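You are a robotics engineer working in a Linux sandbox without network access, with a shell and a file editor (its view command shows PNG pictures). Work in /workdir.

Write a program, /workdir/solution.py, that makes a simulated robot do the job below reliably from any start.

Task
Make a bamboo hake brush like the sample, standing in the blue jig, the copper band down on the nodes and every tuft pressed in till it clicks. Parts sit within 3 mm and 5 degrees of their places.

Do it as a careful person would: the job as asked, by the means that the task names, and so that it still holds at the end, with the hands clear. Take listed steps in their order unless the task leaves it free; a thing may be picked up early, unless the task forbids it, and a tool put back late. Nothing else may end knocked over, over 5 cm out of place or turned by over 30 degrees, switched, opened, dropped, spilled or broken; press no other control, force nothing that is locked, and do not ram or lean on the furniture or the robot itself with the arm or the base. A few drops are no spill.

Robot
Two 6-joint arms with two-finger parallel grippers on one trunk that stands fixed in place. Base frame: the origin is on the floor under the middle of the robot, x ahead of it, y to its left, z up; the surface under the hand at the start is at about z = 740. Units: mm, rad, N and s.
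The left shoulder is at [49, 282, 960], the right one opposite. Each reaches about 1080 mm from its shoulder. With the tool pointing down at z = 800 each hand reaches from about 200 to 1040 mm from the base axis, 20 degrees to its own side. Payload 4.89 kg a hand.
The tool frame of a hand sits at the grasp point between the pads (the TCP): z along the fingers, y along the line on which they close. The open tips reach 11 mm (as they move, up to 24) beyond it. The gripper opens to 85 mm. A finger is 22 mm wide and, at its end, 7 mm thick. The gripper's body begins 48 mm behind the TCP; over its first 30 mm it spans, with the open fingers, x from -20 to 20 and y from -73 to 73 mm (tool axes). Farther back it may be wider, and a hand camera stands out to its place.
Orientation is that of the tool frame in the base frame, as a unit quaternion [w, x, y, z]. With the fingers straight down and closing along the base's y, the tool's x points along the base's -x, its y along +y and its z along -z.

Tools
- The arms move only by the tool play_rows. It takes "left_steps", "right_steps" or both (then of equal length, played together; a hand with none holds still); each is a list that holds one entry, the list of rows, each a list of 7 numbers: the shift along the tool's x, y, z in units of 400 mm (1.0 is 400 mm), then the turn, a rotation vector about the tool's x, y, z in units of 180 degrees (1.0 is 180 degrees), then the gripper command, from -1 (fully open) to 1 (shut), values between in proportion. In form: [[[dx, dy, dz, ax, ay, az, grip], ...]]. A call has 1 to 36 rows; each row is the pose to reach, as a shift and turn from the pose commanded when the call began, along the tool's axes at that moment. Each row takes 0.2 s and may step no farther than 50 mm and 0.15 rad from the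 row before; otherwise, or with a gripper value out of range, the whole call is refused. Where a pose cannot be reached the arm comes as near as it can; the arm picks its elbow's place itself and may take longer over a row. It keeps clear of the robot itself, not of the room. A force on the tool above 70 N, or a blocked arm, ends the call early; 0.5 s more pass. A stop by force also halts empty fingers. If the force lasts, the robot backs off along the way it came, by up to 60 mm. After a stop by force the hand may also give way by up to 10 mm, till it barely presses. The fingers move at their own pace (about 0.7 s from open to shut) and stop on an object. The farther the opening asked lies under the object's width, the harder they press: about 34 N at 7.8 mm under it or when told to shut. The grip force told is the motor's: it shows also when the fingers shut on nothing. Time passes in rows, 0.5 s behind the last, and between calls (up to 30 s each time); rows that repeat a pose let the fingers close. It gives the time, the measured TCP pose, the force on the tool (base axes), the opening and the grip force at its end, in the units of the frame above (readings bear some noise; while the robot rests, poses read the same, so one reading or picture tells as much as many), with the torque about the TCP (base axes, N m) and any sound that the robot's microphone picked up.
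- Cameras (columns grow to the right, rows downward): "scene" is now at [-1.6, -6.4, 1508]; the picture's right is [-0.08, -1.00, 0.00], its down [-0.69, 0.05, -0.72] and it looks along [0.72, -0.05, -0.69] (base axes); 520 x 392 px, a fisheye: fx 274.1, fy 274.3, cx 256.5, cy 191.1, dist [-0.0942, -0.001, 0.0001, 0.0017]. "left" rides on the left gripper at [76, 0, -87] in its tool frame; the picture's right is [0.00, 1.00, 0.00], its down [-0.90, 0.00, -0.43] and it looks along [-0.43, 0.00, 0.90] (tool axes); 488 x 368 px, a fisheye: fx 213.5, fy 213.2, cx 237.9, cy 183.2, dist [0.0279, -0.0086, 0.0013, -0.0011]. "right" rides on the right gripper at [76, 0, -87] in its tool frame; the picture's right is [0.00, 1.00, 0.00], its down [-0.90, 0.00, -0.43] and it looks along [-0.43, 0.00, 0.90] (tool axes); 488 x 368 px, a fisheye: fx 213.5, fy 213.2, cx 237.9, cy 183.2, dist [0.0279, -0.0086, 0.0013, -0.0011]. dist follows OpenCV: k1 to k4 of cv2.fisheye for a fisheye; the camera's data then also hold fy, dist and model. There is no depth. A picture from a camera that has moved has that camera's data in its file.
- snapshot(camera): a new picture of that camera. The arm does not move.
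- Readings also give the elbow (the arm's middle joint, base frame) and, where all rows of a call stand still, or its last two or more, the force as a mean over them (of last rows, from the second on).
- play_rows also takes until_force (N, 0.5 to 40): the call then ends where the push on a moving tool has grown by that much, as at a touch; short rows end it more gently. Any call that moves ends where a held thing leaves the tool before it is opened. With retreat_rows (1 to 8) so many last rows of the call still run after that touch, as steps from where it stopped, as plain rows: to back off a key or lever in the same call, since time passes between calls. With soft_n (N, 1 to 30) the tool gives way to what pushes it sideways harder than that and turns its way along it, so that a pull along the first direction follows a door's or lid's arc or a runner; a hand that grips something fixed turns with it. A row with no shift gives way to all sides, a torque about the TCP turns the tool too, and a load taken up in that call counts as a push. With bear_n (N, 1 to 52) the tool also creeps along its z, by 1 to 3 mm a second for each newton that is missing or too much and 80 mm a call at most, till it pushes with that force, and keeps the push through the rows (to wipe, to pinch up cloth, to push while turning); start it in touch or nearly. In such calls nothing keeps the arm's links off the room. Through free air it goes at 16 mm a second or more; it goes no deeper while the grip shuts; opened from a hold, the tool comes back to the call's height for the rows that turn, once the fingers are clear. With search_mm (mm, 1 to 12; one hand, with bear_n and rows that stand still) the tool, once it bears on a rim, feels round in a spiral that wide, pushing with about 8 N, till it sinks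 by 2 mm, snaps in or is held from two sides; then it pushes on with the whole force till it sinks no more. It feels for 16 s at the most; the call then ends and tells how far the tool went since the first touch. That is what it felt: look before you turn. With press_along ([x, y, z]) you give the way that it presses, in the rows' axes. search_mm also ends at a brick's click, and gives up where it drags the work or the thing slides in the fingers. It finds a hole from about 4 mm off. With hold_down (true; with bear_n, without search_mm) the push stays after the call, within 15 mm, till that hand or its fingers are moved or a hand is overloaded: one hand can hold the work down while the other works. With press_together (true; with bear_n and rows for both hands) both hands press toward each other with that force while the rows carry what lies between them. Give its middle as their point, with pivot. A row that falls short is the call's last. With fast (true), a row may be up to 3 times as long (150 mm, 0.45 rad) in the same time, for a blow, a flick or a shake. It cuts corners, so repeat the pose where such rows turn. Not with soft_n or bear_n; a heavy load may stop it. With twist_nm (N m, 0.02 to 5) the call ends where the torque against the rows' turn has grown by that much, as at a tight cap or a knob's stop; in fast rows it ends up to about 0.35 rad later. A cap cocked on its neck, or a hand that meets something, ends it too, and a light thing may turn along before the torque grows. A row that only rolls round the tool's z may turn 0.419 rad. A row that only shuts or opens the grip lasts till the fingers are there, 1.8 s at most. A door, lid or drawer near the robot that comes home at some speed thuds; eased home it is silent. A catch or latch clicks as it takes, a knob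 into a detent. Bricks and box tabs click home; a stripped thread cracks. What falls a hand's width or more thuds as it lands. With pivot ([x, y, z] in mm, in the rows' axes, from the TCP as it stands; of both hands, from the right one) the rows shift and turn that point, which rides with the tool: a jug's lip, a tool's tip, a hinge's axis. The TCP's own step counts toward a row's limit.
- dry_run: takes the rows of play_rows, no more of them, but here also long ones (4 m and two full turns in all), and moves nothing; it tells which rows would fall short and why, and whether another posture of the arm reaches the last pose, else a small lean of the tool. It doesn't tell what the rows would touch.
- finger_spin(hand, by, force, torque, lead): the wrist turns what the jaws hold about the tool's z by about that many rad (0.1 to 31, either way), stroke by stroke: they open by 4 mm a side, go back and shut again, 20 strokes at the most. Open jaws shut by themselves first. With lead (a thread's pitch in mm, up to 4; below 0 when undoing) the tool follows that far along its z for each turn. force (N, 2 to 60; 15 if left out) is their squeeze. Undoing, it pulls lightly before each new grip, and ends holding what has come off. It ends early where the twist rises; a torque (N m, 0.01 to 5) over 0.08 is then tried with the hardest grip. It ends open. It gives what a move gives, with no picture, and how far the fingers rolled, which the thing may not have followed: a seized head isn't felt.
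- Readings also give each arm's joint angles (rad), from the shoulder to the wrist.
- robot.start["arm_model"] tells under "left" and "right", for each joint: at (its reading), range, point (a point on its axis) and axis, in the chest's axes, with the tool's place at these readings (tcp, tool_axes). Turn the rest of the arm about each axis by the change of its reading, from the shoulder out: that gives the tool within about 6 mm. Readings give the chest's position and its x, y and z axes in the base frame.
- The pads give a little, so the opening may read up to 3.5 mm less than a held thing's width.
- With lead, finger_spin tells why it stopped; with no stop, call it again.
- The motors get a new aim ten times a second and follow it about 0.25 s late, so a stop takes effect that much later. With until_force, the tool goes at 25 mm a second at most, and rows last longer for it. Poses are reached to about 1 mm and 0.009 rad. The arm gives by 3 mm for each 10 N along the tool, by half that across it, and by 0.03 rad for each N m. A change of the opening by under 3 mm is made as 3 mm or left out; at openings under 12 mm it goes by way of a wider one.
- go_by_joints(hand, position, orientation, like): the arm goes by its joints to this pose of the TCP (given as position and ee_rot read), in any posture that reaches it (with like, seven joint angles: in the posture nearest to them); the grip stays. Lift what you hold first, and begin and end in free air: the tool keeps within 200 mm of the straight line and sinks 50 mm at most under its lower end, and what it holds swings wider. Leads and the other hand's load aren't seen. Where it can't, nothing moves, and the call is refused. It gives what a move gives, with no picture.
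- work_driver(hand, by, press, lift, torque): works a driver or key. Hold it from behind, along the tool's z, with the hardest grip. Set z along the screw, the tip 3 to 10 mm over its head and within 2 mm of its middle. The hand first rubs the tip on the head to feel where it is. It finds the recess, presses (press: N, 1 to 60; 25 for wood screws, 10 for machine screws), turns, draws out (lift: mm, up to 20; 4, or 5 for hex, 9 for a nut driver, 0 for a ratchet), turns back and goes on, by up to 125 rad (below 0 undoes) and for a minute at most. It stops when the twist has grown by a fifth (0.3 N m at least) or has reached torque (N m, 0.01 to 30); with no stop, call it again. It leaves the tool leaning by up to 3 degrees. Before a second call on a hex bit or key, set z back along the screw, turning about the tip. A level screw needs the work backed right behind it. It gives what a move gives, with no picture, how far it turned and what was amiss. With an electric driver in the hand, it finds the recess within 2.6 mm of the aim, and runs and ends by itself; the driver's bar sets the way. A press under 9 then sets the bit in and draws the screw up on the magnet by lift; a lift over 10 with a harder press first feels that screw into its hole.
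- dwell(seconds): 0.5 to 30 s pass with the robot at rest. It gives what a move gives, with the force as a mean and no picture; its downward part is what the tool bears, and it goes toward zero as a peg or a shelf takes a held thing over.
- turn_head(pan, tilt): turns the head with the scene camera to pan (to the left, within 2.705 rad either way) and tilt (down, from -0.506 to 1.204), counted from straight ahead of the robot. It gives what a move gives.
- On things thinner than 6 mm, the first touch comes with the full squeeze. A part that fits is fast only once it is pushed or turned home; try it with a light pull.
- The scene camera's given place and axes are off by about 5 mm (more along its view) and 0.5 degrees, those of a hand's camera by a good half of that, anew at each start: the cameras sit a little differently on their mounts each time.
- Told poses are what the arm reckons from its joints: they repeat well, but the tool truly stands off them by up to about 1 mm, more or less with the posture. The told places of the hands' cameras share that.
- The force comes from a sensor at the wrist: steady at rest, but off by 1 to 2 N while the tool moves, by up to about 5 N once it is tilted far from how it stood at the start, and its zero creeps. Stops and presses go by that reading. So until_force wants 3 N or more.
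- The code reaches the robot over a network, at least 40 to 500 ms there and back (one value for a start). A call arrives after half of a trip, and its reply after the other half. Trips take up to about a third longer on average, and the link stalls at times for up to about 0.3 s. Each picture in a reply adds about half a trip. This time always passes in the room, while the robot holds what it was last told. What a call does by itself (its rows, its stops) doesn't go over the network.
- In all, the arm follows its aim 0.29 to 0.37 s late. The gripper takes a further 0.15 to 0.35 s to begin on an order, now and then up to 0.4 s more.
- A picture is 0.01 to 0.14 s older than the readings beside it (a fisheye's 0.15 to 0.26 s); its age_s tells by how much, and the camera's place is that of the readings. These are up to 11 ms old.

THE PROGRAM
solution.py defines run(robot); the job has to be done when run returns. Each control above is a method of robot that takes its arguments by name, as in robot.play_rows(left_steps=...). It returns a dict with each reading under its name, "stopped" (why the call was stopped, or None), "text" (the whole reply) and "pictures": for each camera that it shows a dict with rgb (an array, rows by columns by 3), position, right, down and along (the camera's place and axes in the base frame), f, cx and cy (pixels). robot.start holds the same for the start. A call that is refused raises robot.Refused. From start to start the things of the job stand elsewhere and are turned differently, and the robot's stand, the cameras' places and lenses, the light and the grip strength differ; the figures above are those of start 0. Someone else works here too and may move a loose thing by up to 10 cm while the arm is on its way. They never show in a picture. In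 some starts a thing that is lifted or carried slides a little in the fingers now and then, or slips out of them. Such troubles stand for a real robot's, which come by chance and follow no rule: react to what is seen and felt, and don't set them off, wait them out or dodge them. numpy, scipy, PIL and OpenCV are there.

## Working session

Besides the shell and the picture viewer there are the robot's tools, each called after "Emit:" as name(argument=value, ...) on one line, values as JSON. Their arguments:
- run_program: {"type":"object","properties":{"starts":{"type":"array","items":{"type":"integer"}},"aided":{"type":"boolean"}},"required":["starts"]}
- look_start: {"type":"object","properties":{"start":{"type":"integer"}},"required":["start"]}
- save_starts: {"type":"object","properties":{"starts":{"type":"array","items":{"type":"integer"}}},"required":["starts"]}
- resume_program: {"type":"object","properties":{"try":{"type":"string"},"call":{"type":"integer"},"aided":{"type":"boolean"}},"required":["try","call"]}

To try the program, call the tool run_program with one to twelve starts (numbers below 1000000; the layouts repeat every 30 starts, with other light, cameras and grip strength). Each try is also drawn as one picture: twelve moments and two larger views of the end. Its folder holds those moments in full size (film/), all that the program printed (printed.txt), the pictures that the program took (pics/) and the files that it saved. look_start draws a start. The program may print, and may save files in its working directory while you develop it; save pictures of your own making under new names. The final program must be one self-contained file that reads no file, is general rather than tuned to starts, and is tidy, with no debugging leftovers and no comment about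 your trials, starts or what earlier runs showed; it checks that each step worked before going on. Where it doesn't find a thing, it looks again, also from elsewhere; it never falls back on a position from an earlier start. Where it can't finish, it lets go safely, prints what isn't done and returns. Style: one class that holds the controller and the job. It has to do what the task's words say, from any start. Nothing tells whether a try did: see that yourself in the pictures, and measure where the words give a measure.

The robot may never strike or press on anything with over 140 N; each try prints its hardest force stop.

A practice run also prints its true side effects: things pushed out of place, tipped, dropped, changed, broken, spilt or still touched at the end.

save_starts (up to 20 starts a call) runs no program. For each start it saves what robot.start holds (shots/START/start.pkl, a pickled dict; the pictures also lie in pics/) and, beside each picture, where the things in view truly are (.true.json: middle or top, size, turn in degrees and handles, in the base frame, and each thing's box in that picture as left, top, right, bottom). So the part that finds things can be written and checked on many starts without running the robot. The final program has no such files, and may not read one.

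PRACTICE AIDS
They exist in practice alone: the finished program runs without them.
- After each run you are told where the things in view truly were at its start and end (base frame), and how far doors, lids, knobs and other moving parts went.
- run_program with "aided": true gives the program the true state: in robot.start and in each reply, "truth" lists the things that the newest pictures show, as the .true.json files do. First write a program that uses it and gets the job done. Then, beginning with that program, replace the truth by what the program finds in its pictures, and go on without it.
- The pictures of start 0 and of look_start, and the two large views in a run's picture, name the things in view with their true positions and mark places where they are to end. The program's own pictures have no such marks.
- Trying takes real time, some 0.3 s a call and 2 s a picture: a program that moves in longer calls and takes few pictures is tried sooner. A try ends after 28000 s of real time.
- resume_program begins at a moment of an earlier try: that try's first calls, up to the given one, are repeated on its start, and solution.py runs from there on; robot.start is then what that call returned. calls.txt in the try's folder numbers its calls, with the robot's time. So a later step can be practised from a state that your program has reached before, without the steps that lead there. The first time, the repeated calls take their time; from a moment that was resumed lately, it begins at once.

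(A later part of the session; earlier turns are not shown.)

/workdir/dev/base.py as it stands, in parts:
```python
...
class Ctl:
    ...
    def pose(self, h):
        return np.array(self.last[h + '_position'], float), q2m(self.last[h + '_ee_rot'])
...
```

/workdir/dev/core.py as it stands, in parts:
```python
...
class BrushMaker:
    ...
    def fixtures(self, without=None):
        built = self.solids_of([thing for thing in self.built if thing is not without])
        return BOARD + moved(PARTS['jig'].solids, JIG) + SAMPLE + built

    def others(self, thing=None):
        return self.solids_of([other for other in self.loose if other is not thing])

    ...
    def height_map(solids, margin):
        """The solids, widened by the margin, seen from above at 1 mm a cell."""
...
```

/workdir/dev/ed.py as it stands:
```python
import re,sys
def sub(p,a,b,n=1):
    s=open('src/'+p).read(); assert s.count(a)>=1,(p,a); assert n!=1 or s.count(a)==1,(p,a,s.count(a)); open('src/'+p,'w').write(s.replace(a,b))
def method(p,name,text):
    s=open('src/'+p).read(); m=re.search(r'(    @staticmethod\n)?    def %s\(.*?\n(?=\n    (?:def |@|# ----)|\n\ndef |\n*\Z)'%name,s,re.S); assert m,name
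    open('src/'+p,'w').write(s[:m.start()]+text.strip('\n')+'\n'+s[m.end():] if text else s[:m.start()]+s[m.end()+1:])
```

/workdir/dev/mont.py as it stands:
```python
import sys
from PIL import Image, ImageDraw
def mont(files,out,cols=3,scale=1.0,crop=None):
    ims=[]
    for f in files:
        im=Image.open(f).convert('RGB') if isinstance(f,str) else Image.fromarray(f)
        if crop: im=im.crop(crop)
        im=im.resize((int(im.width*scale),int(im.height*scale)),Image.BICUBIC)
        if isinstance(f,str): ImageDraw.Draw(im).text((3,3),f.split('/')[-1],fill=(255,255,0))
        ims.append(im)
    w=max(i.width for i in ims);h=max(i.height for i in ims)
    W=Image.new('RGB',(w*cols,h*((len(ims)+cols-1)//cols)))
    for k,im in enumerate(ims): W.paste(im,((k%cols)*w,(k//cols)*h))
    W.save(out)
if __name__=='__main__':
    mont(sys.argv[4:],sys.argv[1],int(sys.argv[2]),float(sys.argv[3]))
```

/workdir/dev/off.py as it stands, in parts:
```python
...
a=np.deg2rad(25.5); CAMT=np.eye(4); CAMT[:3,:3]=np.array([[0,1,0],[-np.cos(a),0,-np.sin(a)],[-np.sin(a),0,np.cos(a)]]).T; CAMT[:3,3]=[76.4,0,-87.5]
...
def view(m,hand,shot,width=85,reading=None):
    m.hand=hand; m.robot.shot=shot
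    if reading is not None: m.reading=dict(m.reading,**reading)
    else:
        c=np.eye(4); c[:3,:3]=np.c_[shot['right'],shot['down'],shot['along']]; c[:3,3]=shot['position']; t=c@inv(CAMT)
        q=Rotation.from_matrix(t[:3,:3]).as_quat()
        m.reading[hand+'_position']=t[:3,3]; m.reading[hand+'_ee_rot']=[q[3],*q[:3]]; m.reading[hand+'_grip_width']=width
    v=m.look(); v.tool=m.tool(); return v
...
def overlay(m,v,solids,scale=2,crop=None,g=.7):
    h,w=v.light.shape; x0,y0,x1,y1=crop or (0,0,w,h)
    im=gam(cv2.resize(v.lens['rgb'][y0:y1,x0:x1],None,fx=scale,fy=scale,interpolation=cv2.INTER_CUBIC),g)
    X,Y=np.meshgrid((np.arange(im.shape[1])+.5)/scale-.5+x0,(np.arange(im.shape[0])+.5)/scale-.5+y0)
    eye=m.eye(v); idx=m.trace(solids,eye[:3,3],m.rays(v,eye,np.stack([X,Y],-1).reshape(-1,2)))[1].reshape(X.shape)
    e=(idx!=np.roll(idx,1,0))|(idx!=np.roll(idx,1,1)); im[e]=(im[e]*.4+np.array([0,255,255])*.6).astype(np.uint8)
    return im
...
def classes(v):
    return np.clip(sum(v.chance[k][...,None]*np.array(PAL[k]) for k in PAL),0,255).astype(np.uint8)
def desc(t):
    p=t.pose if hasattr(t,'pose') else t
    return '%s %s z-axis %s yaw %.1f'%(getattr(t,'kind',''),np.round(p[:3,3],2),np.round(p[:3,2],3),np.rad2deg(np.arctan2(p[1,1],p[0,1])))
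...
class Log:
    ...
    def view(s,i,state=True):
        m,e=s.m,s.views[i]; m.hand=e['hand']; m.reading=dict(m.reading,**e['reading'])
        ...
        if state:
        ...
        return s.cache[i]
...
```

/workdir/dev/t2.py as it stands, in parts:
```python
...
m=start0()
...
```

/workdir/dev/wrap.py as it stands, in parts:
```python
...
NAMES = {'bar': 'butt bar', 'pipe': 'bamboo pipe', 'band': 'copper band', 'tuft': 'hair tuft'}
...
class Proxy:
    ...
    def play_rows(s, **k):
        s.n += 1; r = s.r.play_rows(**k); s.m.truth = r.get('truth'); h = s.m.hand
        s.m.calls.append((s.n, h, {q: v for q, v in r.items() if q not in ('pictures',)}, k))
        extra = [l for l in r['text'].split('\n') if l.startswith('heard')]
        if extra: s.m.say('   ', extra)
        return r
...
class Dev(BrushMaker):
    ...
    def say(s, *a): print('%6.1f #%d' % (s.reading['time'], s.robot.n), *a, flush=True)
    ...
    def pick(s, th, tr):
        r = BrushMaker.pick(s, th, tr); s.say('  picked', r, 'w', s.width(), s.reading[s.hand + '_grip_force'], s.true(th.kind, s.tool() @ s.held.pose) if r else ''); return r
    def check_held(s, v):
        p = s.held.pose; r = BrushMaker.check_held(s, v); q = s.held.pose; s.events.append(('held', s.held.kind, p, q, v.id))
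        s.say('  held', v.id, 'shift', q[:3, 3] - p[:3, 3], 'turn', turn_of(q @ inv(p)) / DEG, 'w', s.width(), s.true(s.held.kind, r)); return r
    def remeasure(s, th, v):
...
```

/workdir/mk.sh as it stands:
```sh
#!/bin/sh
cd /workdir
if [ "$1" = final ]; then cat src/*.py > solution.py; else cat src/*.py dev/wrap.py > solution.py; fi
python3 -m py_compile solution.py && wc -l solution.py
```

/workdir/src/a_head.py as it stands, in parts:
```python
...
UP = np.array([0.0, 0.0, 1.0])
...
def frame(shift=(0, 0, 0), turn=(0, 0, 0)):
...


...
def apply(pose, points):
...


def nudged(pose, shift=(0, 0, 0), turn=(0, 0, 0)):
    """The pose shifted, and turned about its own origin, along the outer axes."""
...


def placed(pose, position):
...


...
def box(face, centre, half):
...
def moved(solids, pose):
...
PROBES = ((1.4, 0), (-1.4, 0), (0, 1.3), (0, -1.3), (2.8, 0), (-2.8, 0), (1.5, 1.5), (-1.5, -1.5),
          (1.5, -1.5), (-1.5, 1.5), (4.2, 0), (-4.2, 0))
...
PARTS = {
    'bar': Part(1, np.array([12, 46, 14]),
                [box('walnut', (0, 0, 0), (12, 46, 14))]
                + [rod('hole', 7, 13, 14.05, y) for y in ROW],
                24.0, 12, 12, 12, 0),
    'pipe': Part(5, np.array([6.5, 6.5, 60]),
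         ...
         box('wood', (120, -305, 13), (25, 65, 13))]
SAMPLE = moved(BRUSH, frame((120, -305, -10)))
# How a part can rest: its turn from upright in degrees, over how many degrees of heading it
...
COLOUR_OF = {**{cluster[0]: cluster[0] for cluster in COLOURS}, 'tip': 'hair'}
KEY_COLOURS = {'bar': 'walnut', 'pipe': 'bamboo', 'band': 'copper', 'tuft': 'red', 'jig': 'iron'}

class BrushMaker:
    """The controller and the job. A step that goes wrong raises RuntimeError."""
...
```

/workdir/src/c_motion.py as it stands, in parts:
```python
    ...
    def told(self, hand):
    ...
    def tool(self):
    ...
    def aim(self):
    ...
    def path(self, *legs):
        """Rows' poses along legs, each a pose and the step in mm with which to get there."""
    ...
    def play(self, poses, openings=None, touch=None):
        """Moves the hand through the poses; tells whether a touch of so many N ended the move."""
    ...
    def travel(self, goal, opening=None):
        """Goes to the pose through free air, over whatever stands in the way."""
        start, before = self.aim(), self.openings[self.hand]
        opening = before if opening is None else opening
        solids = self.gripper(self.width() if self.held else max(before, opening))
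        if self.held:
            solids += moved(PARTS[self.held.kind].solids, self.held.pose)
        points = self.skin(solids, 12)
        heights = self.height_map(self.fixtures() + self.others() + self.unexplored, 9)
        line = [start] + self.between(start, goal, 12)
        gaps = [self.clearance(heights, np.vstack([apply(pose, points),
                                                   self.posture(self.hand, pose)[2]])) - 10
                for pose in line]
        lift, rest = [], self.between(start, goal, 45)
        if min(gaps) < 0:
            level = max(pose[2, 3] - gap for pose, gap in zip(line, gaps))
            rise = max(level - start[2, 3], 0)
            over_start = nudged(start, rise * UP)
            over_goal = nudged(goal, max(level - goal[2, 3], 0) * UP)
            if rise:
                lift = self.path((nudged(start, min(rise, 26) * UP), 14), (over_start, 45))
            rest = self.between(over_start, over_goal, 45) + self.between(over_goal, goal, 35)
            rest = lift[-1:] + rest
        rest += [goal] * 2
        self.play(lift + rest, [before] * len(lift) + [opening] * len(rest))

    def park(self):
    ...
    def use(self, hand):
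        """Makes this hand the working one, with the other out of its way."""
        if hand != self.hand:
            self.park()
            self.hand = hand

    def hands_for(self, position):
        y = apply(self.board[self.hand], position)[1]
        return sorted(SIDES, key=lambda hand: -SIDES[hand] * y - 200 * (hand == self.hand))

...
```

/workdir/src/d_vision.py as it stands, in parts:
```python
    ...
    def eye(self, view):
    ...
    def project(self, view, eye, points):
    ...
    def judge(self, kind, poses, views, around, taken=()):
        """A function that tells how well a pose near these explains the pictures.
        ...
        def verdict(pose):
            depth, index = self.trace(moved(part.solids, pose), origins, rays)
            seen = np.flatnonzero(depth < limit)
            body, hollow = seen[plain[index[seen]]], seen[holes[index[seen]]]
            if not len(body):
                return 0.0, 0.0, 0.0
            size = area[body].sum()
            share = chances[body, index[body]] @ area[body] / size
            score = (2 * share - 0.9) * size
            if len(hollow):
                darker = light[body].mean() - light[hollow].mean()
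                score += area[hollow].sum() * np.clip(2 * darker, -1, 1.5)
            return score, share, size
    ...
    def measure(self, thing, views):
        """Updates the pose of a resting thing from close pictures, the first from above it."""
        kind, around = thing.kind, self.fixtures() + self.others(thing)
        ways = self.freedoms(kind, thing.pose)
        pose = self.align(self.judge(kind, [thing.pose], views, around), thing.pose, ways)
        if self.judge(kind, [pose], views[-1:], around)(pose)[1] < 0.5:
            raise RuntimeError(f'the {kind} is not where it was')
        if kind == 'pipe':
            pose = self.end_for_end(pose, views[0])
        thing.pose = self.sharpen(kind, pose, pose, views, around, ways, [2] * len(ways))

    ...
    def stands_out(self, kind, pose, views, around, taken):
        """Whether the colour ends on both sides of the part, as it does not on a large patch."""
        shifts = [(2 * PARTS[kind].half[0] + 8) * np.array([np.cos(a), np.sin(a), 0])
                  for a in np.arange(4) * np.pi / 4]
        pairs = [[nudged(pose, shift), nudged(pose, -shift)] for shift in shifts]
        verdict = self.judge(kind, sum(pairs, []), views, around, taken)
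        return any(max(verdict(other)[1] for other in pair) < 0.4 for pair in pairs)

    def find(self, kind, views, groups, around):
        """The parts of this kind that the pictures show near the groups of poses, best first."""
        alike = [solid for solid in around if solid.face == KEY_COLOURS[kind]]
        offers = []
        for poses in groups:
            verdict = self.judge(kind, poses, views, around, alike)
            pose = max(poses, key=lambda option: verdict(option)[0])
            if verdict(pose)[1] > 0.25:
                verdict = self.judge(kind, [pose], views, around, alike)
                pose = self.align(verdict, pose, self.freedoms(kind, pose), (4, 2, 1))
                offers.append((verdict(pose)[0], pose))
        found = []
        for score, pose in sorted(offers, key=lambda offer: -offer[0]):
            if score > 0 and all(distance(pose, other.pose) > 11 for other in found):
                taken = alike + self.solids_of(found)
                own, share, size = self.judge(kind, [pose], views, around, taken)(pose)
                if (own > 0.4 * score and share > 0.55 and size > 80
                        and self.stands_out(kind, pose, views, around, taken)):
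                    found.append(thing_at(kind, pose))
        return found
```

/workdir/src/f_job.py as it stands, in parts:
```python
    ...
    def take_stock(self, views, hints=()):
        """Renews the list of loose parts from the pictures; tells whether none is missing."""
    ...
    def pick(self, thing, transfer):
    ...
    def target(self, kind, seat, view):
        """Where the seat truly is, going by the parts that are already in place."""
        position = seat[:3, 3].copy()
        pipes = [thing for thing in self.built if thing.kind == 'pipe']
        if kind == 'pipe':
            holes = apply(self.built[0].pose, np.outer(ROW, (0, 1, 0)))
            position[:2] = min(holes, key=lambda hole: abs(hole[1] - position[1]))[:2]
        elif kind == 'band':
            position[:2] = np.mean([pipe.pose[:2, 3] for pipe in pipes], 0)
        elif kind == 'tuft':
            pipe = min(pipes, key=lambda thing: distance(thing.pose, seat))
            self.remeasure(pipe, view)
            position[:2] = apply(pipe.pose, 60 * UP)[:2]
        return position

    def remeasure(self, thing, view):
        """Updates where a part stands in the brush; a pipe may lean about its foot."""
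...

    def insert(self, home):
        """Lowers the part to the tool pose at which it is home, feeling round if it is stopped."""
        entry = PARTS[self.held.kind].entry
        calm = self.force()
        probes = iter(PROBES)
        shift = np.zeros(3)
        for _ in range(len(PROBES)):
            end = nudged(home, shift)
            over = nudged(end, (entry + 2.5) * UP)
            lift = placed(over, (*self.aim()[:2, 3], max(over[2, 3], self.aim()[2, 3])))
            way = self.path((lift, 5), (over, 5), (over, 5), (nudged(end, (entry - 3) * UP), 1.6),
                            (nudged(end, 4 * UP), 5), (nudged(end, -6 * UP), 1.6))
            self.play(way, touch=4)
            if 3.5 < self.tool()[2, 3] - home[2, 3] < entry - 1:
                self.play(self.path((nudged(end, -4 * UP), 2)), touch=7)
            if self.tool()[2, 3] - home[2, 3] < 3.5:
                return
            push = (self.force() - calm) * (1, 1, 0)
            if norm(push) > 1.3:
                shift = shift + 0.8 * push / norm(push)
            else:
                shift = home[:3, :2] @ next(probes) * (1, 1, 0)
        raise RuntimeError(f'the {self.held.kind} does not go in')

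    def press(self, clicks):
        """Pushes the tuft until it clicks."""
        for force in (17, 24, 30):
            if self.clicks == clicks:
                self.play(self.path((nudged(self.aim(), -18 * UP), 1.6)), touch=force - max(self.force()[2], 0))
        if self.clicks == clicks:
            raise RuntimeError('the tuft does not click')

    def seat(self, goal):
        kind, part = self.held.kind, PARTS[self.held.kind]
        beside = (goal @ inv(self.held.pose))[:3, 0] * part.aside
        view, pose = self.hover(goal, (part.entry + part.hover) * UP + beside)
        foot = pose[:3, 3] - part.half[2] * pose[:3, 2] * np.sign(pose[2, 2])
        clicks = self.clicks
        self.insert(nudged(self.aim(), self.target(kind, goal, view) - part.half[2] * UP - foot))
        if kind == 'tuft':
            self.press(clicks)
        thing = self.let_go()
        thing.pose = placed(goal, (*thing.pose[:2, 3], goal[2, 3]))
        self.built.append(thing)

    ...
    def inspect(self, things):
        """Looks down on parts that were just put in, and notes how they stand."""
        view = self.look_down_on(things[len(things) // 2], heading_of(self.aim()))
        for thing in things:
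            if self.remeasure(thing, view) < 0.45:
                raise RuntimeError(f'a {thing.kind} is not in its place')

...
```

```bash
cd /workdir && python3 - <<'EOF'
import sys; sys.path.insert(0,'dev')
from ed import *
method('f_job.py','insert','''
    def insert(self, home):
        """Lowers the part to the tool pose at which it is home, feeling round if it is stopped."""
        def height():
            return self.tool()[2, 3] - home[2, 3]

        kind, entry = self.held.kind, PARTS[self.held.kind].entry
        calm, clicks = self.force(), self.clicks
        probes = iter(PROBES)
        shift = np.zeros(3)
        for _ in range(len(PROBES)):
            end = nudged(home, shift)
            over = nudged(end, max(entry + 3, height() + 2 if shift.any() else 0) * UP)
            lift = placed(over, (*self.aim()[:2, 3], max(over[2, 3], self.aim()[2, 3])))
            self.play(self.path((lift, 5), (over, 5), (over, 5), (nudged(end, (entry - 3) * UP), 1.6),
                                (nudged(end, 4 * UP), 5), (nudged(end, -9 * UP), 1.6)), touch=4)
            if kind == 'tuft':
                if height() < entry - 2 and self.press(clicks):
                    return
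            else:
                if 2.5 < height() < entry - 1:
                    self.play(self.path((nudged(end, -9 * UP), 2)), touch=8)
                if height() < min(entry / 2, 8):
                    return
            push = (self.force() - calm) * (1, 1, 0)
            if norm(push) > 2:
                shift = shift + 0.8 * push / norm(push)
            else:
                shift = home[:3, :2] @ next(probes) * (1, 1, 0)
        raise RuntimeError(f'the {kind} does not go in')
''')
method('f_job.py','press','''
    def press(self, clicks):
        """Pushes on the tuft, harder each time; tells whether there has been a new click."""
        for force in (17, 25):
            if self.clicks == clicks:
                self.play(self.path((nudged(self.aim(), -18 * UP), 1.6)),
                          touch=force - np.clip(self.force()[2], 0, 12))
        return self.clicks > clicks
''')
sub('f_job.py',"        clicks = self.clicks\n        self.insert(","        self.insert(")
sub('f_job.py',"        if kind == 'tuft':\n            self.press(clicks)\n","")
sub('c_motion.py',"        heights = self.height_map(self.fixtures() + self.others() + self.unexplored, 9)\n","""        unknown = self.unexplored or [STRAYS] * int(norm((goal - start)[:2, 3]) > 60)
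        heights = self.height_map(self.fixtures() + self.others() + unknown, 9)
""")
sub('a_head.py',"SAMPLE = moved(","STRAYS = box('wood', (0, 0, 0), (900, 1200, 45))\nSAMPLE = moved(")
sub('c_motion.py',"200 * (hand == self.hand)","110 * (hand == self.hand)")
sub('f_job.py',"""        self.park()""","""        self.park()""",0) if 0 else None
s=open('dev/wrap.py').read()
s=s.replace("""        extra = [l for l""","""        m = s.m
        if m.held and m.truth:
            c = [t for t in m.truth if NAMES[m.held.kind] in t['name']]; T = frame(r[h + '_position'], Rotation.from_quat(np.roll(r[h + '_ee_rot'], -1)).as_rotvec())
            t = min(c, key=lambda t: norm(t['centre'] - apply(T, m.held.pose[:3, 3]))) if c else None
            if t:
                now = apply(inv(T), np.array(t['centre'])); was = getattr(m.held, 'true', now); m.held.true = now
                if norm(now - was) > 1.6: m.say('    !!SLID', m.held.kind, now - was, 'tilt', t['tilt'], 'w', r[h + '_grip_width'], r[h + '_grip_force'], 'touch' * ('until_force' in k))
        extra = [l for l""")
s=s.replace("""        r = BrushMaker.pick(s, th, tr); s.say(""","""        r = BrushMaker.pick(s, th, tr)
        if r and s.truth:
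            T = s.told(s.hand); s.held.true = apply(inv(T), np.array(min([t for t in s.truth if NAMES[th.kind] in t['name']], key=lambda t: norm(t['centre'] - apply(T, s.held.pose[:3, 3])))['centre']))
        s.say(""")
s=s.replace("s.say('  held', v.id, 'shift'","s.say('  held', v.id, 'px', s.slide, 'shift'")
open('dev/wrap.py','w').write(s)
EOF
cat > dev/t9.py <<'EOF'
from off import *
L=Log(int(sys.argv[1])); m=L.m
V=[L.view(int(i)) for i in sys.argv[2:]]; m.loose=[]; t=time.time(); print(m.take_stock(V),time.time()-t)
for t in m.loose: print(desc(t))
EOF
python3 dev/t9.py 10 1 5 6 7 11 12;python3 dev/t2.py | tail -20; ./mk.sh
```

```text
False 7.759026765823364
pipe [-39. 196.  64.] z-axis [0. 0. 1.] yaw 90.0
pipe [-39. 148.  64.] z-axis [0. 0. 1.] yaw 90.0
pipe [-39. 244.  64.] z-axis [0. 0. 1.] yaw 90.0
pipe [-40. 293.  64.] z-axis [0. 0. 1.] yaw 90.0
pipe [-39. 340.  64.] z-axis [0. 0. 1.] yaw 90.0
band [  77.44 -124.75    7.5 ] z-axis [0. 0. 1.] yaw -156.4
bar [156.58 -15.66  14.  ] z-axis [0. 0. 1.] yaw 87.5
tuft [-84.96 -80.94  24.5 ] z-axis [0. 0. 1.] yaw 90.0
tuft [ -77.85 -330.9    24.5 ] z-axis [0. 0. 1.] yaw 90.0
tuft [ -53.5  -436.16   24.5 ] z-axis [0. 0. 1.] yaw 90.0
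tuft [ -65.72 -383.66   24.5 ] z-axis [0. 0. 1.] yaw 90.0
1362 solution.pyTraceback (most recent call last):
  File "/workdir/dev/t2.py", line 7, in <module>
    t=time.time(); F=m.find(kind,V,[p for k,p in RACK_SLOTS if k==kind],m.fixtures()+m.others(),H); print(kind,time.time()-t)
                     ~~~~~~^^^^^^^^^^^^^^^^^^^^^^^^^^^^^^^^^^^^^^^^^^^^^^^^^^^^^^^^^^^^^^^^^^^^^^^
TypeError: BrushMaker.find() takes 5 positional arguments but 6 were given
```

```bash
cd /workdir && cat > dev/t10.py <<'EOF'
from off import *
L=Log(10); m=L.m
V=[L.view(i) for i in (7,11,12,13,14,15)]; m.loose=[]
ims=[]
for p in (frame((-40,-244,31.5)),frame((-78,-330,24.5))):
  for v in V:
    print(v.id,m.judge('tuft',[p],[v],m.fixtures())(p))
    c=m.project(v,m.eye(v),p[:3,3]).astype(int); crop=(max(c[0]-20,0),max(c[1]-20,0),min(c[0]+20,488),c[1]+20)
    try: ims+=[overlay(m,v,moved(PARTS['tuft'].solids,p),6,crop),cv2.resize(classes(v)[crop[1]:crop[3],crop[0]:crop[2]],None,fx=6,fy=6,interpolation=0)]
    except Exception as e: print(e)
  print(m.judge('tuft',[p],V[:3],m.fixtures())(p), m.stands_out('tuft',p,V[:3],m.fixtures(),[]))
mont(ims,'v/a.png',6)
EOF
python3 dev/t10.py
```

```text
7 (np.float64(1.508804410247833), np.float64(0.4545173784737959), np.float64(167.0))
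11 (np.float64(57.03878473845545), np.float64(0.5925969618461386), np.float64(200.0))
12 (np.float64(29.310635474053548), np.float64(0.5309686062819159), np.float64(181.0))
13 (np.float64(29.478504445822903), np.float64(0.5305423618738331), np.float64(183.0))
14 (np.float64(22.743093856045743), np.float64(0.5330039921753494), np.float64(137.0))
15 (np.float64(52.3230773370131), np.float64(0.5821289831742755), np.float64(198.0))
(np.float64(87.85822462275678), np.float64(0.5301626137068949), np.float64(548.0)) True
7 (np.float64(53.36628945811536), np.float64(0.6617709899131562), np.float64(126.0))
11 (np.float64(137.466570740247), np.float64(0.8195337923124919), np.float64(186.0))
12 (np.float64(126.52219421863555), np.float64(0.9481188748765179), np.float64(127.0))
13 (np.float64(84.69243502597963), np.float64(0.7323081167532655), np.float64(150.0))
14 (0.0, 0.0, 0.0)
15 (np.float64(127.70195823488758), np.float64(0.7951404276618583), np.float64(185.0))
(np.float64(317.3550544169979), np.float64(0.8114522259874691), np.float64(439.0)) True
```

View /workdir/v/a.png

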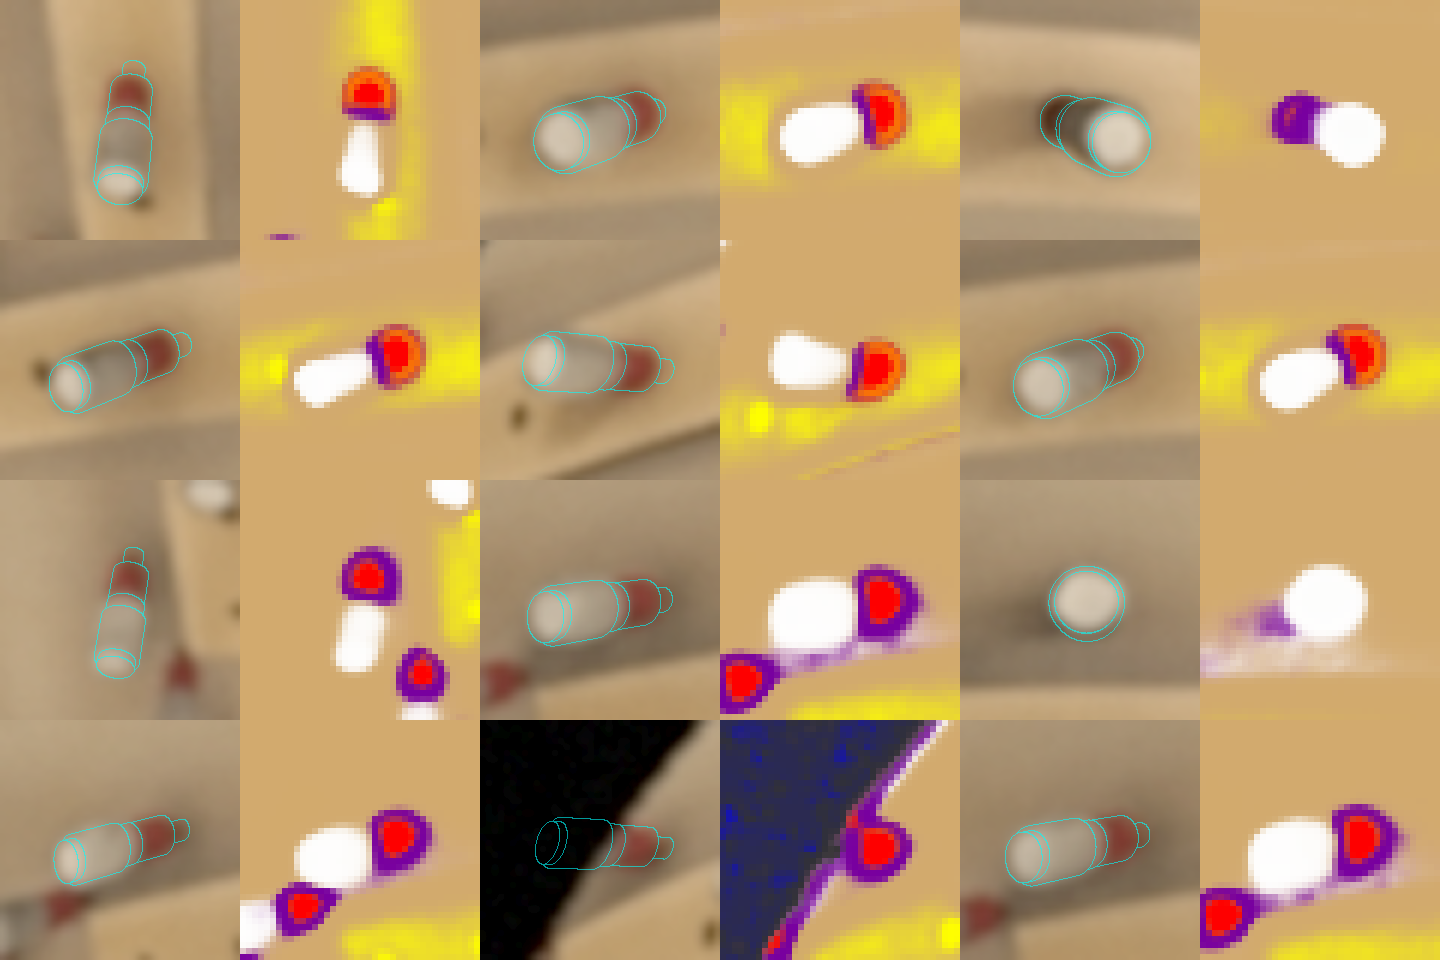

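```bash
cd /workdir && python3 - <<'EOF'
import sys; sys.path.insert(0,'dev')
from ed import *
sub('a_head.py',"KEY_COLOURS = ","# The share of a part's pixels that must have its colours; blur takes much of a tuft's pale hair.\nLEAST_SHARE = {'bar': 0.5, 'pipe': 0.55, 'band': 0.5, 'tuft': 0.4, 'jig': 0.6}\nKEY_COLOURS = ")
sub('d_vision.py',"score = (2 * share - 0.9) * size","score = 2 * (share - 0.8 * LEAST_SHARE[kind]) * size")
sub('d_vision.py',"share > 0.55 and","share > LEAST_SHARE[kind] and")
sub('d_vision.py',"(pose)[1] < 0.5:","(pose)[1] < LEAST_SHARE[kind]:")
sub('d_vision.py',"for other in pair) < 0.4 for pair","for other in pair) < 0.7 * LEAST_SHARE[kind]\n                   for pair")
sub('d_vision.py',"if verdict(pose)[1] > 0.25:","if verdict(pose)[1] > 0.45 * LEAST_SHARE[kind]:")
sub('f_job.py',"self.remeasure(thing, view) < 0.45","self.remeasure(thing, view) < 0.8 * LEAST_SHARE[thing.kind]")
EOF
python3 dev/t9.py 10 1 5 6 7 11 12; ./mk.sh
```

```text
True 7.217254400253296
tuft [ -41.  -245.    31.5] z-axis [0. 0. 1.] yaw 90.0
pipe [-39. 196.  64.] z-axis [0. 0. 1.] yaw 90.0
pipe [-39. 148.  64.] z-axis [0. 0. 1.] yaw 90.0
pipe [-39. 244.  64.] z-axis [0. 0. 1.] yaw 90.0
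pipe [-40. 293.  64.] z-axis [0. 0. 1.] yaw 90.0
pipe [-39. 340.  64.] z-axis [0. 0. 1.] yaw 90.0
band [  77.44 -124.75    7.5 ] z-axis [0. 0. 1.] yaw -156.4
bar [156.58 -15.66  14.  ] z-axis [0. 0. 1.] yaw 87.5
tuft [-84.96 -80.94  24.5 ] z-axis [0. 0. 1.] yaw 90.0
tuft [ -77.85 -329.9    24.5 ] z-axis [0. 0. 1.] yaw 90.0
tuft [ -53.5  -436.16   24.5 ] z-axis [0. 0. 1.] yaw 90.0
tuft [ -65.72 -383.66   24.5 ] z-axis [0. 0. 1.] yaw 90.0
1365 solution.py
```

Emit:
run_program(starts=[1,7,10], aided=true)

```text
start 1: the program ran to its end; ended at 710 s after 335 calls; force stops 0; side effects: none; picture: runs/011_start1/film.png
truly, at the start (base frame, mm): walnut butt bar middle [808.0, 49.0, 763.0], turned -170.0 degrees; bamboo pipe middle [610.0, 375.0, 813.0], turned -90.0 degrees; bamboo pipe middle [610.0, 327.0, 813.0], turned -90.0 degrees; bamboo pipe middle [610.0, 279.0, 813.0], turned -90.0 degrees; bamboo pipe middle [610.0, 231.0, 813.0], turned -90.0 degrees; bamboo pipe middle [610.0, 183.0, 813.0], turned -90.0 degrees; copper band middle [793.0, 184.0, 756.0], turned -54.0 degrees; goat hair tuft middle [610.0, -113.0, 780.0], turned -90.0 degrees; goat hair tuft middle [575.0, -363.0, 773.0], turned -109.0 degrees; goat hair tuft middle [582.0, -302.0, 773.0], turned 180.0 degrees; goat hair tuft middle [611.0, -372.0, 773.0], turned -142.0 degrees; goat hair tuft middle [610.0, -305.0, 780.0], turned -90.0 degrees; bamboo sample brush middle [770.0, -270.0, 835.0], turned -90.0 degrees; yellow painting smock middle [689.0, 632.0, 772.0], its own corners (two of the hem, then the upper outer ends) [[684.0, 711.0, 741.0], [694.0, 639.0, 741.0], [591.0, 583.0, 741.0], [766.0, 687.0, 741.0]], the middle of its top edge [667.0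, 549.0, 745.0], 20% lying open; iron brush jig middle [650.0, 35.0, 762.0], turned -90.0 degrees; brush parts board middle [650.0, 35.0, 758.0], turned -90.0 degrees
truly, at the end (base frame, mm): walnut butt bar middle [650.0, 36.0, 777.0], turned -90.0 degrees; bamboo pipe middle [653.0, 70.0, 827.0], turned -75.0 degrees; bamboo pipe middle [653.0, 54.0, 827.0], turned -75.0 degrees; bamboo pipe middle [653.0, 39.0, 827.0], turned -75.0 degrees; bamboo pipe middle [653.0, 21.0, 827.0], turned -75.0 degrees; bamboo pipe middle [653.0, 4.0, 827.0], turned -75.0 degrees; copper band middle [655.0, 37.0, 846.0], turned -90.0 degrees; goat hair tuft middle [657.0, 72.0, 903.0], turned -75.0 degrees; goat hair tuft middle [558.0, -42.0, 756.0], turned -132.0 degrees; goat hair tuft middle [657.0, 43.0, 903.0], turned -166.0 degrees; goat hair tuft middle [611.0, -372.0, 773.0], turned -142.0 degrees; goat hair tuft middle [658.0, 58.0, 903.0], turned -120.0 degrees; yellow painting smock middle [689.0, 632.0, 772.0], its own corners (two of the hem, then the upper outer ends) [[684.0, 711.0, 741.0], [694.0, 639.0, 741.0], [591.0, 583.0, 741.0], [766.0, 687.0, 741.0]], the middle of its top edge [667.0, 549.0, 745.0], 20% lying open
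oved [4.98 2.08 0.  ] [-87.96 -82.3   24.5 ] z[-0.  0.  1.] y105.0  | est-true [ 3.9 -5.2 16.8] yaw -132.0 tilt 88
 662.1 #310   measure [96, 97] moved [0. 0. 0.] [-87.96 -82.3   24.5 ] z[-0.  0.  1.] y105.0  | est-true [ 3.9 -5.2 16.8] yaw -132.0 tilt 88
Trouble: the tuft is not where it was.
 668.7 #314 stock True views [98, 99] cpu 0.0
         tuft [ -38.02 -409.08   24.5 ] z[0. 0. 1.] y90.0  | est-true [ 0.3 -2.1 -0.2] yaw -142.0 tilt 0
         tuft [-89.96 -85.3   24.5 ] z[-0.  0.  1.] y105.0  | est-true [ 1.8 -8.2 16.8] yaw -132.0 tilt 88
 668.7 #314 CHOOSE tuft [-89.96 -85.3   24.5 ] z[-0.  0.  1.] y105.0 right head 90 pitch -0 open 29.5 final cpu 0.1
 673.6 #316   measure [100] moved [ 4.58 -0.68  0.  ] [-85.38 -85.98  24.5 ] z[-0.  0.  1.] y105.0  | est-true [ 6.4 -8.9 16.8] yaw -132.0 tilt 88
 677.1 #318   measure [100, 101] moved [0. 0. 0.] [-85.38 -85.98  24.5 ] z[-0.  0.  1.] y105.0  | est-true [ 6.4 -8.9 16.8] yaw -132.0 tilt 88
Trouble: the tuft is not where it was.
 683.8 #322 stock True views [102, 103] cpu 0.0
         tuft [ -38.02 -409.08   24.5 ] z[0. 0. 1.] y90.0  | est-true [ 0.3 -2.1 -0.2] yaw -142.0 tilt 0
         tuft [-92.38 -83.98  24.5 ] z[-0.  0.  1.] y105.0  | est-true [-0.6 -6.9 16.8] yaw -132.0 tilt 88
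 683.8 #322 CHOOSE tuft [-92.38 -83.98  24.5 ] z[-0.  0.  1.] y105.0 right head 90 pitch -0 open 29.5 final cpu 0.1
 688.2 #324   measure [104] moved [ 5.5 -0.   0. ] [-86.88 -83.98  24.5 ] z[-0.  0.  1.] y105.0  | est-true [ 4.9 -6.9 16.8] yaw -132.0 tilt 88
 690.4 #326   measure [104, 105] moved [0. 0. 0.] [-86.88 -83.98  24.5 ] z[-0.  0.  1.] y105.0  | est-true [ 4.9 -6.9 16.8] yaw -132.0 tilt 88
Trouble: the tuft is not where it was.
 697.0 #330 stock True views [106, 107] cpu 0.0
         tuft [ -38.02 -409.08   24.5 ] z[0. 0. 1.] y90.0  | est-true [ 0.3 -2.1 -0.2] yaw -142.0 tilt 0
         tuft [-90.88 -84.98  24.5 ] z[-0.  0.  1.] y105.0  | est-true [ 0.9 -7.9 16.8] yaw -132.0 tilt 88
 697.0 #330 CHOOSE tuft [-90.88 -84.98  24.5 ] z[-0.  0.  1.] y105.0 right head 90 pitch -0 open 29.5 final cpu 0.1
 701.9 #332   measure [108] moved [5.05 0.11 0.  ] [-85.83 -84.87  24.5 ] z[-0.  0.  1.] y105.0  | est-true [ 6.  -7.8 16.8] yaw -132.0 tilt 88
 705.5 #334   measure [108, 109] moved [0. 0. 0.] [-85.83 -84.87  24.5 ] z[-0.  0.  1.] y105.0  | est-true [ 6.  -7.8 16.8] yaw -132.0 tilt 88
Trouble: the tuft is not where it was.
Not finished: too much has gone wrong. Still to be put in: tuft, tuft.
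 709.8 #335 end, real 1511

start 7: the program ran to its end; ended at 1942 s after 808 calls; force stops 0; side effects: none; picture: runs/011_start7/film.png
truly, at the start (base frame, mm): walnut butt bar middle [863.0, 107.0, 763.0], turned 119.0 degrees; bamboo pipe middle [710.0, 375.0, 813.0], turned -90.0 degrees; bamboo pipe middle [710.0, 327.0, 813.0], turned -90.0 degrees; bamboo pipe middle [710.0, 279.0, 813.0], turned -90.0 degrees; bamboo pipe middle [710.0, 231.0, 813.0], turned -90.0 degrees; bamboo pipe middle [710.0, 183.0, 813.0], turned -90.0 degrees; copper band middle [855.0, -91.0, 756.0], turned -160.0 degrees; goat hair tuft middle [710.0, -113.0, 780.0], turned -90.0 degrees; goat hair tuft middle [710.0, -161.0, 780.0], turned -90.0 degrees; goat hair tuft middle [697.0, -347.0, 773.0], turned 89.0 degrees; goat hair tuft middle [675.0, -383.0, 773.0], turned 105.0 degrees; goat hair tuft middle [657.0, -309.0, 756.0], turned -94.0 degrees; bamboo sample brush middle [870.0, -270.0, 835.0], turned -90.0 degrees; iron brush jig middle [750.0, 35.0, 762.0], turned -90.0 degrees; brush parts board middle [750.0, 35.0, 758.0], turned -90.0 degrees
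truly, at the end (base frame, mm): walnut butt bar middle [751.0, 39.0, 777.0], turned 90.0 degrees; bamboo pipe middle [753.0, 72.0, 827.0], turned -105.0 degrees; bamboo pipe middle [753.0, 56.0, 827.0], turned -105.0 degrees; bamboo pipe middle [753.0, 41.0, 827.0], turned -105.0 degrees; bamboo pipe middle [754.0, 25.0, 827.0], turned -75.0 degrees; bamboo pipe middle [754.0, 8.0, 827.0], turned -75.0 degrees; copper band middle [755.0, 41.0, 846.0], turned -90.0 degrees; goat hair tuft middle [757.0, 74.0, 903.0], turned -105.0 degrees; goat hair tuft middle [757.0, 58.0, 903.0], turned -105.0 degrees; goat hair tuft middle [758.0, 29.0, 903.0], turned 131.0 degrees; goat hair tuft middle [771.0, -113.0, 756.0], turned 171.0 degrees; goat hair tuft middle [758.0, 44.0, 903.0], turned -165.0 degrees
l [-0.07 -0.39  1.9 ] F [ 0.7 -0.4  1.2]  | est-true [-0.9 -2.9  0.1] yaw 106.0 tilt 24
1894.1 #787     touch 15.8 True tool [ 0.33 -0.3   1.8 ] F [ 0.1 -0.2  0.9]  | est-true [-1.3 -3.6  0.1] yaw 106.0 tilt 25
1894.1 #788     !!SLID tuft [-1.43  0.33 -2.26] tilt 33 w 13.7 43.8 touch
1897.1 #788     touch 24.1 True tool [ 0.83 -0.1   0.3 ] F [-0.2 -0.5  0.8]  | est-true [-1.  -4.4 -2.4] yaw 108.0 tilt 33
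1900.3 #789     touch 4 True tool [-1.96  1.91  8.7 ] F [ 0.7 -0.4 -0.4]  | est-true [-0.8 -4.3 -2. ] yaw 108.0 tilt 33
1904.4 #790     touch 4 True tool [-0.38 -4.09 -0.6 ] F [-0.2 -0.5  0.6]  | est-true [-1.2 -4.5 -2.4] yaw 108.0 tilt 32
1907.0 #791     touch 16.4 True tool [ 0.22 -4.   -0.4 ] F [ 0.5 -0.1  0.6]  | est-true [-0.6 -4.4 -2.2] yaw 108.0 tilt 32
1910.2 #792     touch 24.4 True tool [ 0.52 -4.2  -1.7 ] F [-0.3 -0.8  1.2]  | est-true [-1.1 -5.5 -2.4] yaw 109.0 tilt 36
Trouble: the tuft does not go in.
1914.2 #794   held 165 px [ 0.68 14.4 ] shift [0.8  0.01 6.34] turn [  0.   -12.13  -0.  ] w 13.7  | est-true [ 0.  -3.7 -9.4] yaw 110.0 tilt 39
1917.5 #796   held 166 px [2.06 3.65] shift [ 0.89 -0.27  1.88] turn [-0.  -0.4  0. ] w 13.7  | est-true [ -0.1  -6.7 -10.2] yaw 108.0 tilt 27
1921.6 #797     touch 3 False tool [  19.69 -140.43   46.9 ] F [ 0.3 -0.4  0.6]  | est-true [ -1.   -6.7 -10.1] yaw 108.0 tilt 27
1925.1 #799   let go [  20.03 -140.48   18.12] z[-0.01  0.    1.  ] y90.0  | est-true [-1.   9.3 10.9] yaw 171.0 tilt 88 real 4998
1925.1 #799 CHOOSE tuft [  20.03 -140.48   24.5 ] z[-0. -0.  1.] y90.0 right head 90 pitch -0 open 29.5 final cpu 0.1
1928.6 #801   measure [167] moved [ -1.03 -12.68   0.  ] [  19.   -153.16   24.5 ] z[-0. -0.  1.] y90.0  | est-true [-2.  -3.3 17.3] yaw 171.0 tilt 88
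1931.4 #803   measure [167, 168] moved [  1.33 -17.44   0.  ] [  20.32 -170.6    24.5 ] z[-0. -0.  1.] y90.0  | est-true [ -0.6 -20.8  17.3] yaw 171.0 tilt 88
1931.4 #803   picked False w 29.2 0.0 
1931.4 #803 CHOOSE tuft [  20.32 -170.6    24.5 ] z[-0. -0.  1.] y90.0 right head 90 pitch -0 open 29.5 final cpu 0.1
1934.1 #805   measure [169] moved [-0.15  6.57  0.  ] [  20.17 -164.03   24.5 ] z[-0. -0.  1.] y90.0  | est-true [ -0.7 -14.2  17.3] yaw 171.0 tilt 88
1936.7 #807   measure [169, 170] moved [-0.84 -1.2   0.  ] [  19.33 -165.24   24.5 ] z[-0. -0.  1.] y90.0  | est-true [ -1.6 -15.4  17.3] yaw 171.0 tilt 88
1936.7 #807   picked False w 29.2 0.1 
Not finished: too much has gone wrong. Still to be put in: tuft.
1941.5 #808 end, real 5026

start 10: the program ran to its end; ended at 691 s after 317 calls; force stops 1, the hardest at 70 N; side effects: none; picture: runs/011_start10/film.png
truly, at the start (base frame, mm): walnut butt bar middle [798.0, -72.0, 763.0], turned 114.0 degrees; bamboo pipe middle [610.0, 325.0, 813.0], turned -90.0 degrees; bamboo pipe middle [610.0, 277.0, 813.0], turned -90.0 degrees; bamboo pipe middle [610.0, 229.0, 813.0], turned -90.0 degrees; bamboo pipe middle [610.0, 181.0, 813.0], turned -90.0 degrees; bamboo pipe middle [610.0, 133.0, 813.0], turned -90.0 degrees; copper band middle [781.0, 61.0, 756.0], turned 23.0 degrees; goat hair tuft middle [573.0, -387.0, 773.0], turned -115.0 degrees; goat hair tuft middle [576.0, -96.0, 773.0], turned 166.0 degrees; goat hair tuft middle [610.0, -259.0, 780.0], turned -90.0 degrees; goat hair tuft middle [591.0, -425.0, 773.0], turned -1.0 degrees; goat hair tuft middle [574.0, -329.0, 773.0], turned -75.0 degrees; bamboo sample brush middle [770.0, -320.0, 835.0], turned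 -90.0 degrees; iron brush jig middle [650.0, -15.0, 762.0], turned -90.0 degrees; brush parts board middle [650.0, -15.0, 758.0], turned -90.0 degrees
truly, at the end (base frame, mm): walnut butt bar middle [650.0, -14.0, 777.0], turned 90.0 degrees; bamboo pipe middle [650.0, 18.0, 827.0], turned -83.0 degrees; bamboo pipe middle [650.0, 2.0, 827.0], turned -74.0 degrees; bamboo pipe middle [650.0, -13.0, 827.0], turned -75.0 degrees; bamboo pipe middle [650.0, -31.0, 827.0], turned -105.0 degrees; bamboo pipe middle [650.0, -48.0, 827.0], turned -75.0 degrees; copper band middle [650.0, -15.0, 846.0], turned 90.0 degrees; goat hair tuft middle [548.0, -91.0, 756.0], turned -172.0 degrees; goat hair tuft middle [650.0, 18.0, 903.0], turned 173.0 degrees; goat hair tuft middle [650.0, 3.0, 903.0], turned -75.0 degrees; goat hair tuft middle [591.0, -425.0, 773.0], turned -1.0 degrees; goat hair tuft middle [650.0, -11.0, 903.0], turned -60.0 degrees; yellow painting smock middle [689.0, 582.0, 772.0], its own corners (two of the hem, then the upper outer ends) [[684.0, 661.0, 741.0], [694.0, 589.0, 741.0], [591.0, 533.0, 741.0], [766.0, 637.0, 741.0]], the middle of its top edge [667.0, 499.0, 745.0], 20% lying open; bamboo sample brush middle [770.0, -320.0, 835.0], turned -90.0 degrees
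 False w 29.2 0.1 
 633.1 #286 CHOOSE tuft [-101.22  -92.15   24.5 ] z[-0. -0.  1.] y90.0 right head 90 pitch -0 open 29.5 final cpu 0.1
 635.6 #288   measure [87] moved [0.47 4.24 0.  ] [-100.75  -87.91   24.5 ] z[-0. -0.  1.] y90.0  | est-true [  0.6 -10.9  17. ] yaw -172.0 tilt 88
 638.0 #290   measure [87, 88] moved [ 0.24 -3.57  0.  ] [-100.5   -91.48   24.5 ] z[-0. -0.  1.] y90.0  | est-true [  0.9 -14.4  17. ] yaw -172.0 tilt 88
Trouble: the fingers did not close on the tuft.
 652.4 #297 stock True views [89, 90] cpu 0.0
         tuft [ -57.02 -411.53   24.5 ] z[0. 0. 1.] y90.0  | est-true [-0.7 -0.7  0. ] yaw -1.0 tilt 0
         tuft [-106.5   -87.48   24.5 ] z[-0. -0.  1.] y90.0  | est-true [ -5.1 -10.4  17. ] yaw -172.0 tilt 88
 652.4 #297 CHOOSE tuft [-106.5   -87.48   24.5 ] z[-0. -0.  1.] y90.0 right head 90 pitch -0 open 29.5 final cpu 0.1
 657.2 #299   measure [91] moved [ 4.61 -1.54  0.  ] [-101.89  -89.02   24.5 ] z[-0. -0.  1.] y90.0  | est-true [ -0.5 -11.9  17. ] yaw -172.0 tilt 88
 659.7 #301   measure [91, 92] moved [-0.1  -2.36  0.  ] [-102.    -91.38   24.5 ] z[-0. -0.  1.] y90.0  | est-true [ -0.6 -14.3  17. ] yaw -172.0 tilt 88
 659.7 #301   picked False w 29.2 0.1 
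 659.7 #301 CHOOSE tuft [-102.    -91.38   24.5 ] z[-0. -0.  1.] y90.0 right head 90 pitch -0 open 29.5 final cpu 0.1
 662.2 #303   measure [93] moved [1.34 4.03 0.  ] [-100.65  -87.35   24.5 ] z[-0. -0.  1.] y90.0  | est-true [  0.7 -10.3  17. ] yaw -172.0 tilt 88
 664.6 #305   measure [93, 94] moved [ 0.1  -3.24  0.  ] [-100.55  -90.58   24.5 ] z[-0. -0.  1.] y90.0  | est-true [  0.8 -13.5  17. ] yaw -172.0 tilt 88
Trouble: the fingers did not close on the tuft.
 678.6 #312 stock True views [95, 96] cpu 0.0
         tuft [ -57.02 -411.53   24.5 ] z[0. 0. 1.] y90.0  | est-true [-0.7 -0.7  0. ] yaw -1.0 tilt 0
         tuft [-106.55  -86.58   24.5 ] z[-0. -0.  1.] y90.0  | est-true [-5.2 -9.5 17. ] yaw -172.0 tilt 88
 678.6 #312 CHOOSE tuft [-106.55  -86.58   24.5 ] z[-0. -0.  1.] y90.0 right head 90 pitch -0 open 29.5 final cpu 0.1
 683.3 #314   measure [97] moved [ 4.88 -3.58  0.  ] [-101.67  -90.16   24.5 ] z[-0. -0.  1.] y90.0  | est-true [ -0.3 -13.1  17. ] yaw -172.0 tilt 88
 685.7 #316   measure [97, 98] moved [ 0.52 -0.17  0.  ] [-101.16  -90.33   24.5 ] z[-0. -0.  1.] y90.0  | est-true [  0.2 -13.3  17. ] yaw -172.0 tilt 88
 685.7 #316   picked False w 29.2 0.2 
Not finished: too much has gone wrong. Still to be put in: tuft, tuft.
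 690.4 #317 end, real 1400
```

```bash
cd /workdir; ls runs
```

```text
002_start1
004_start0
005_start0
006_start0
007_start0
008_start0
009_start0
010_start3
011_start1
011_start10
011_start7
```

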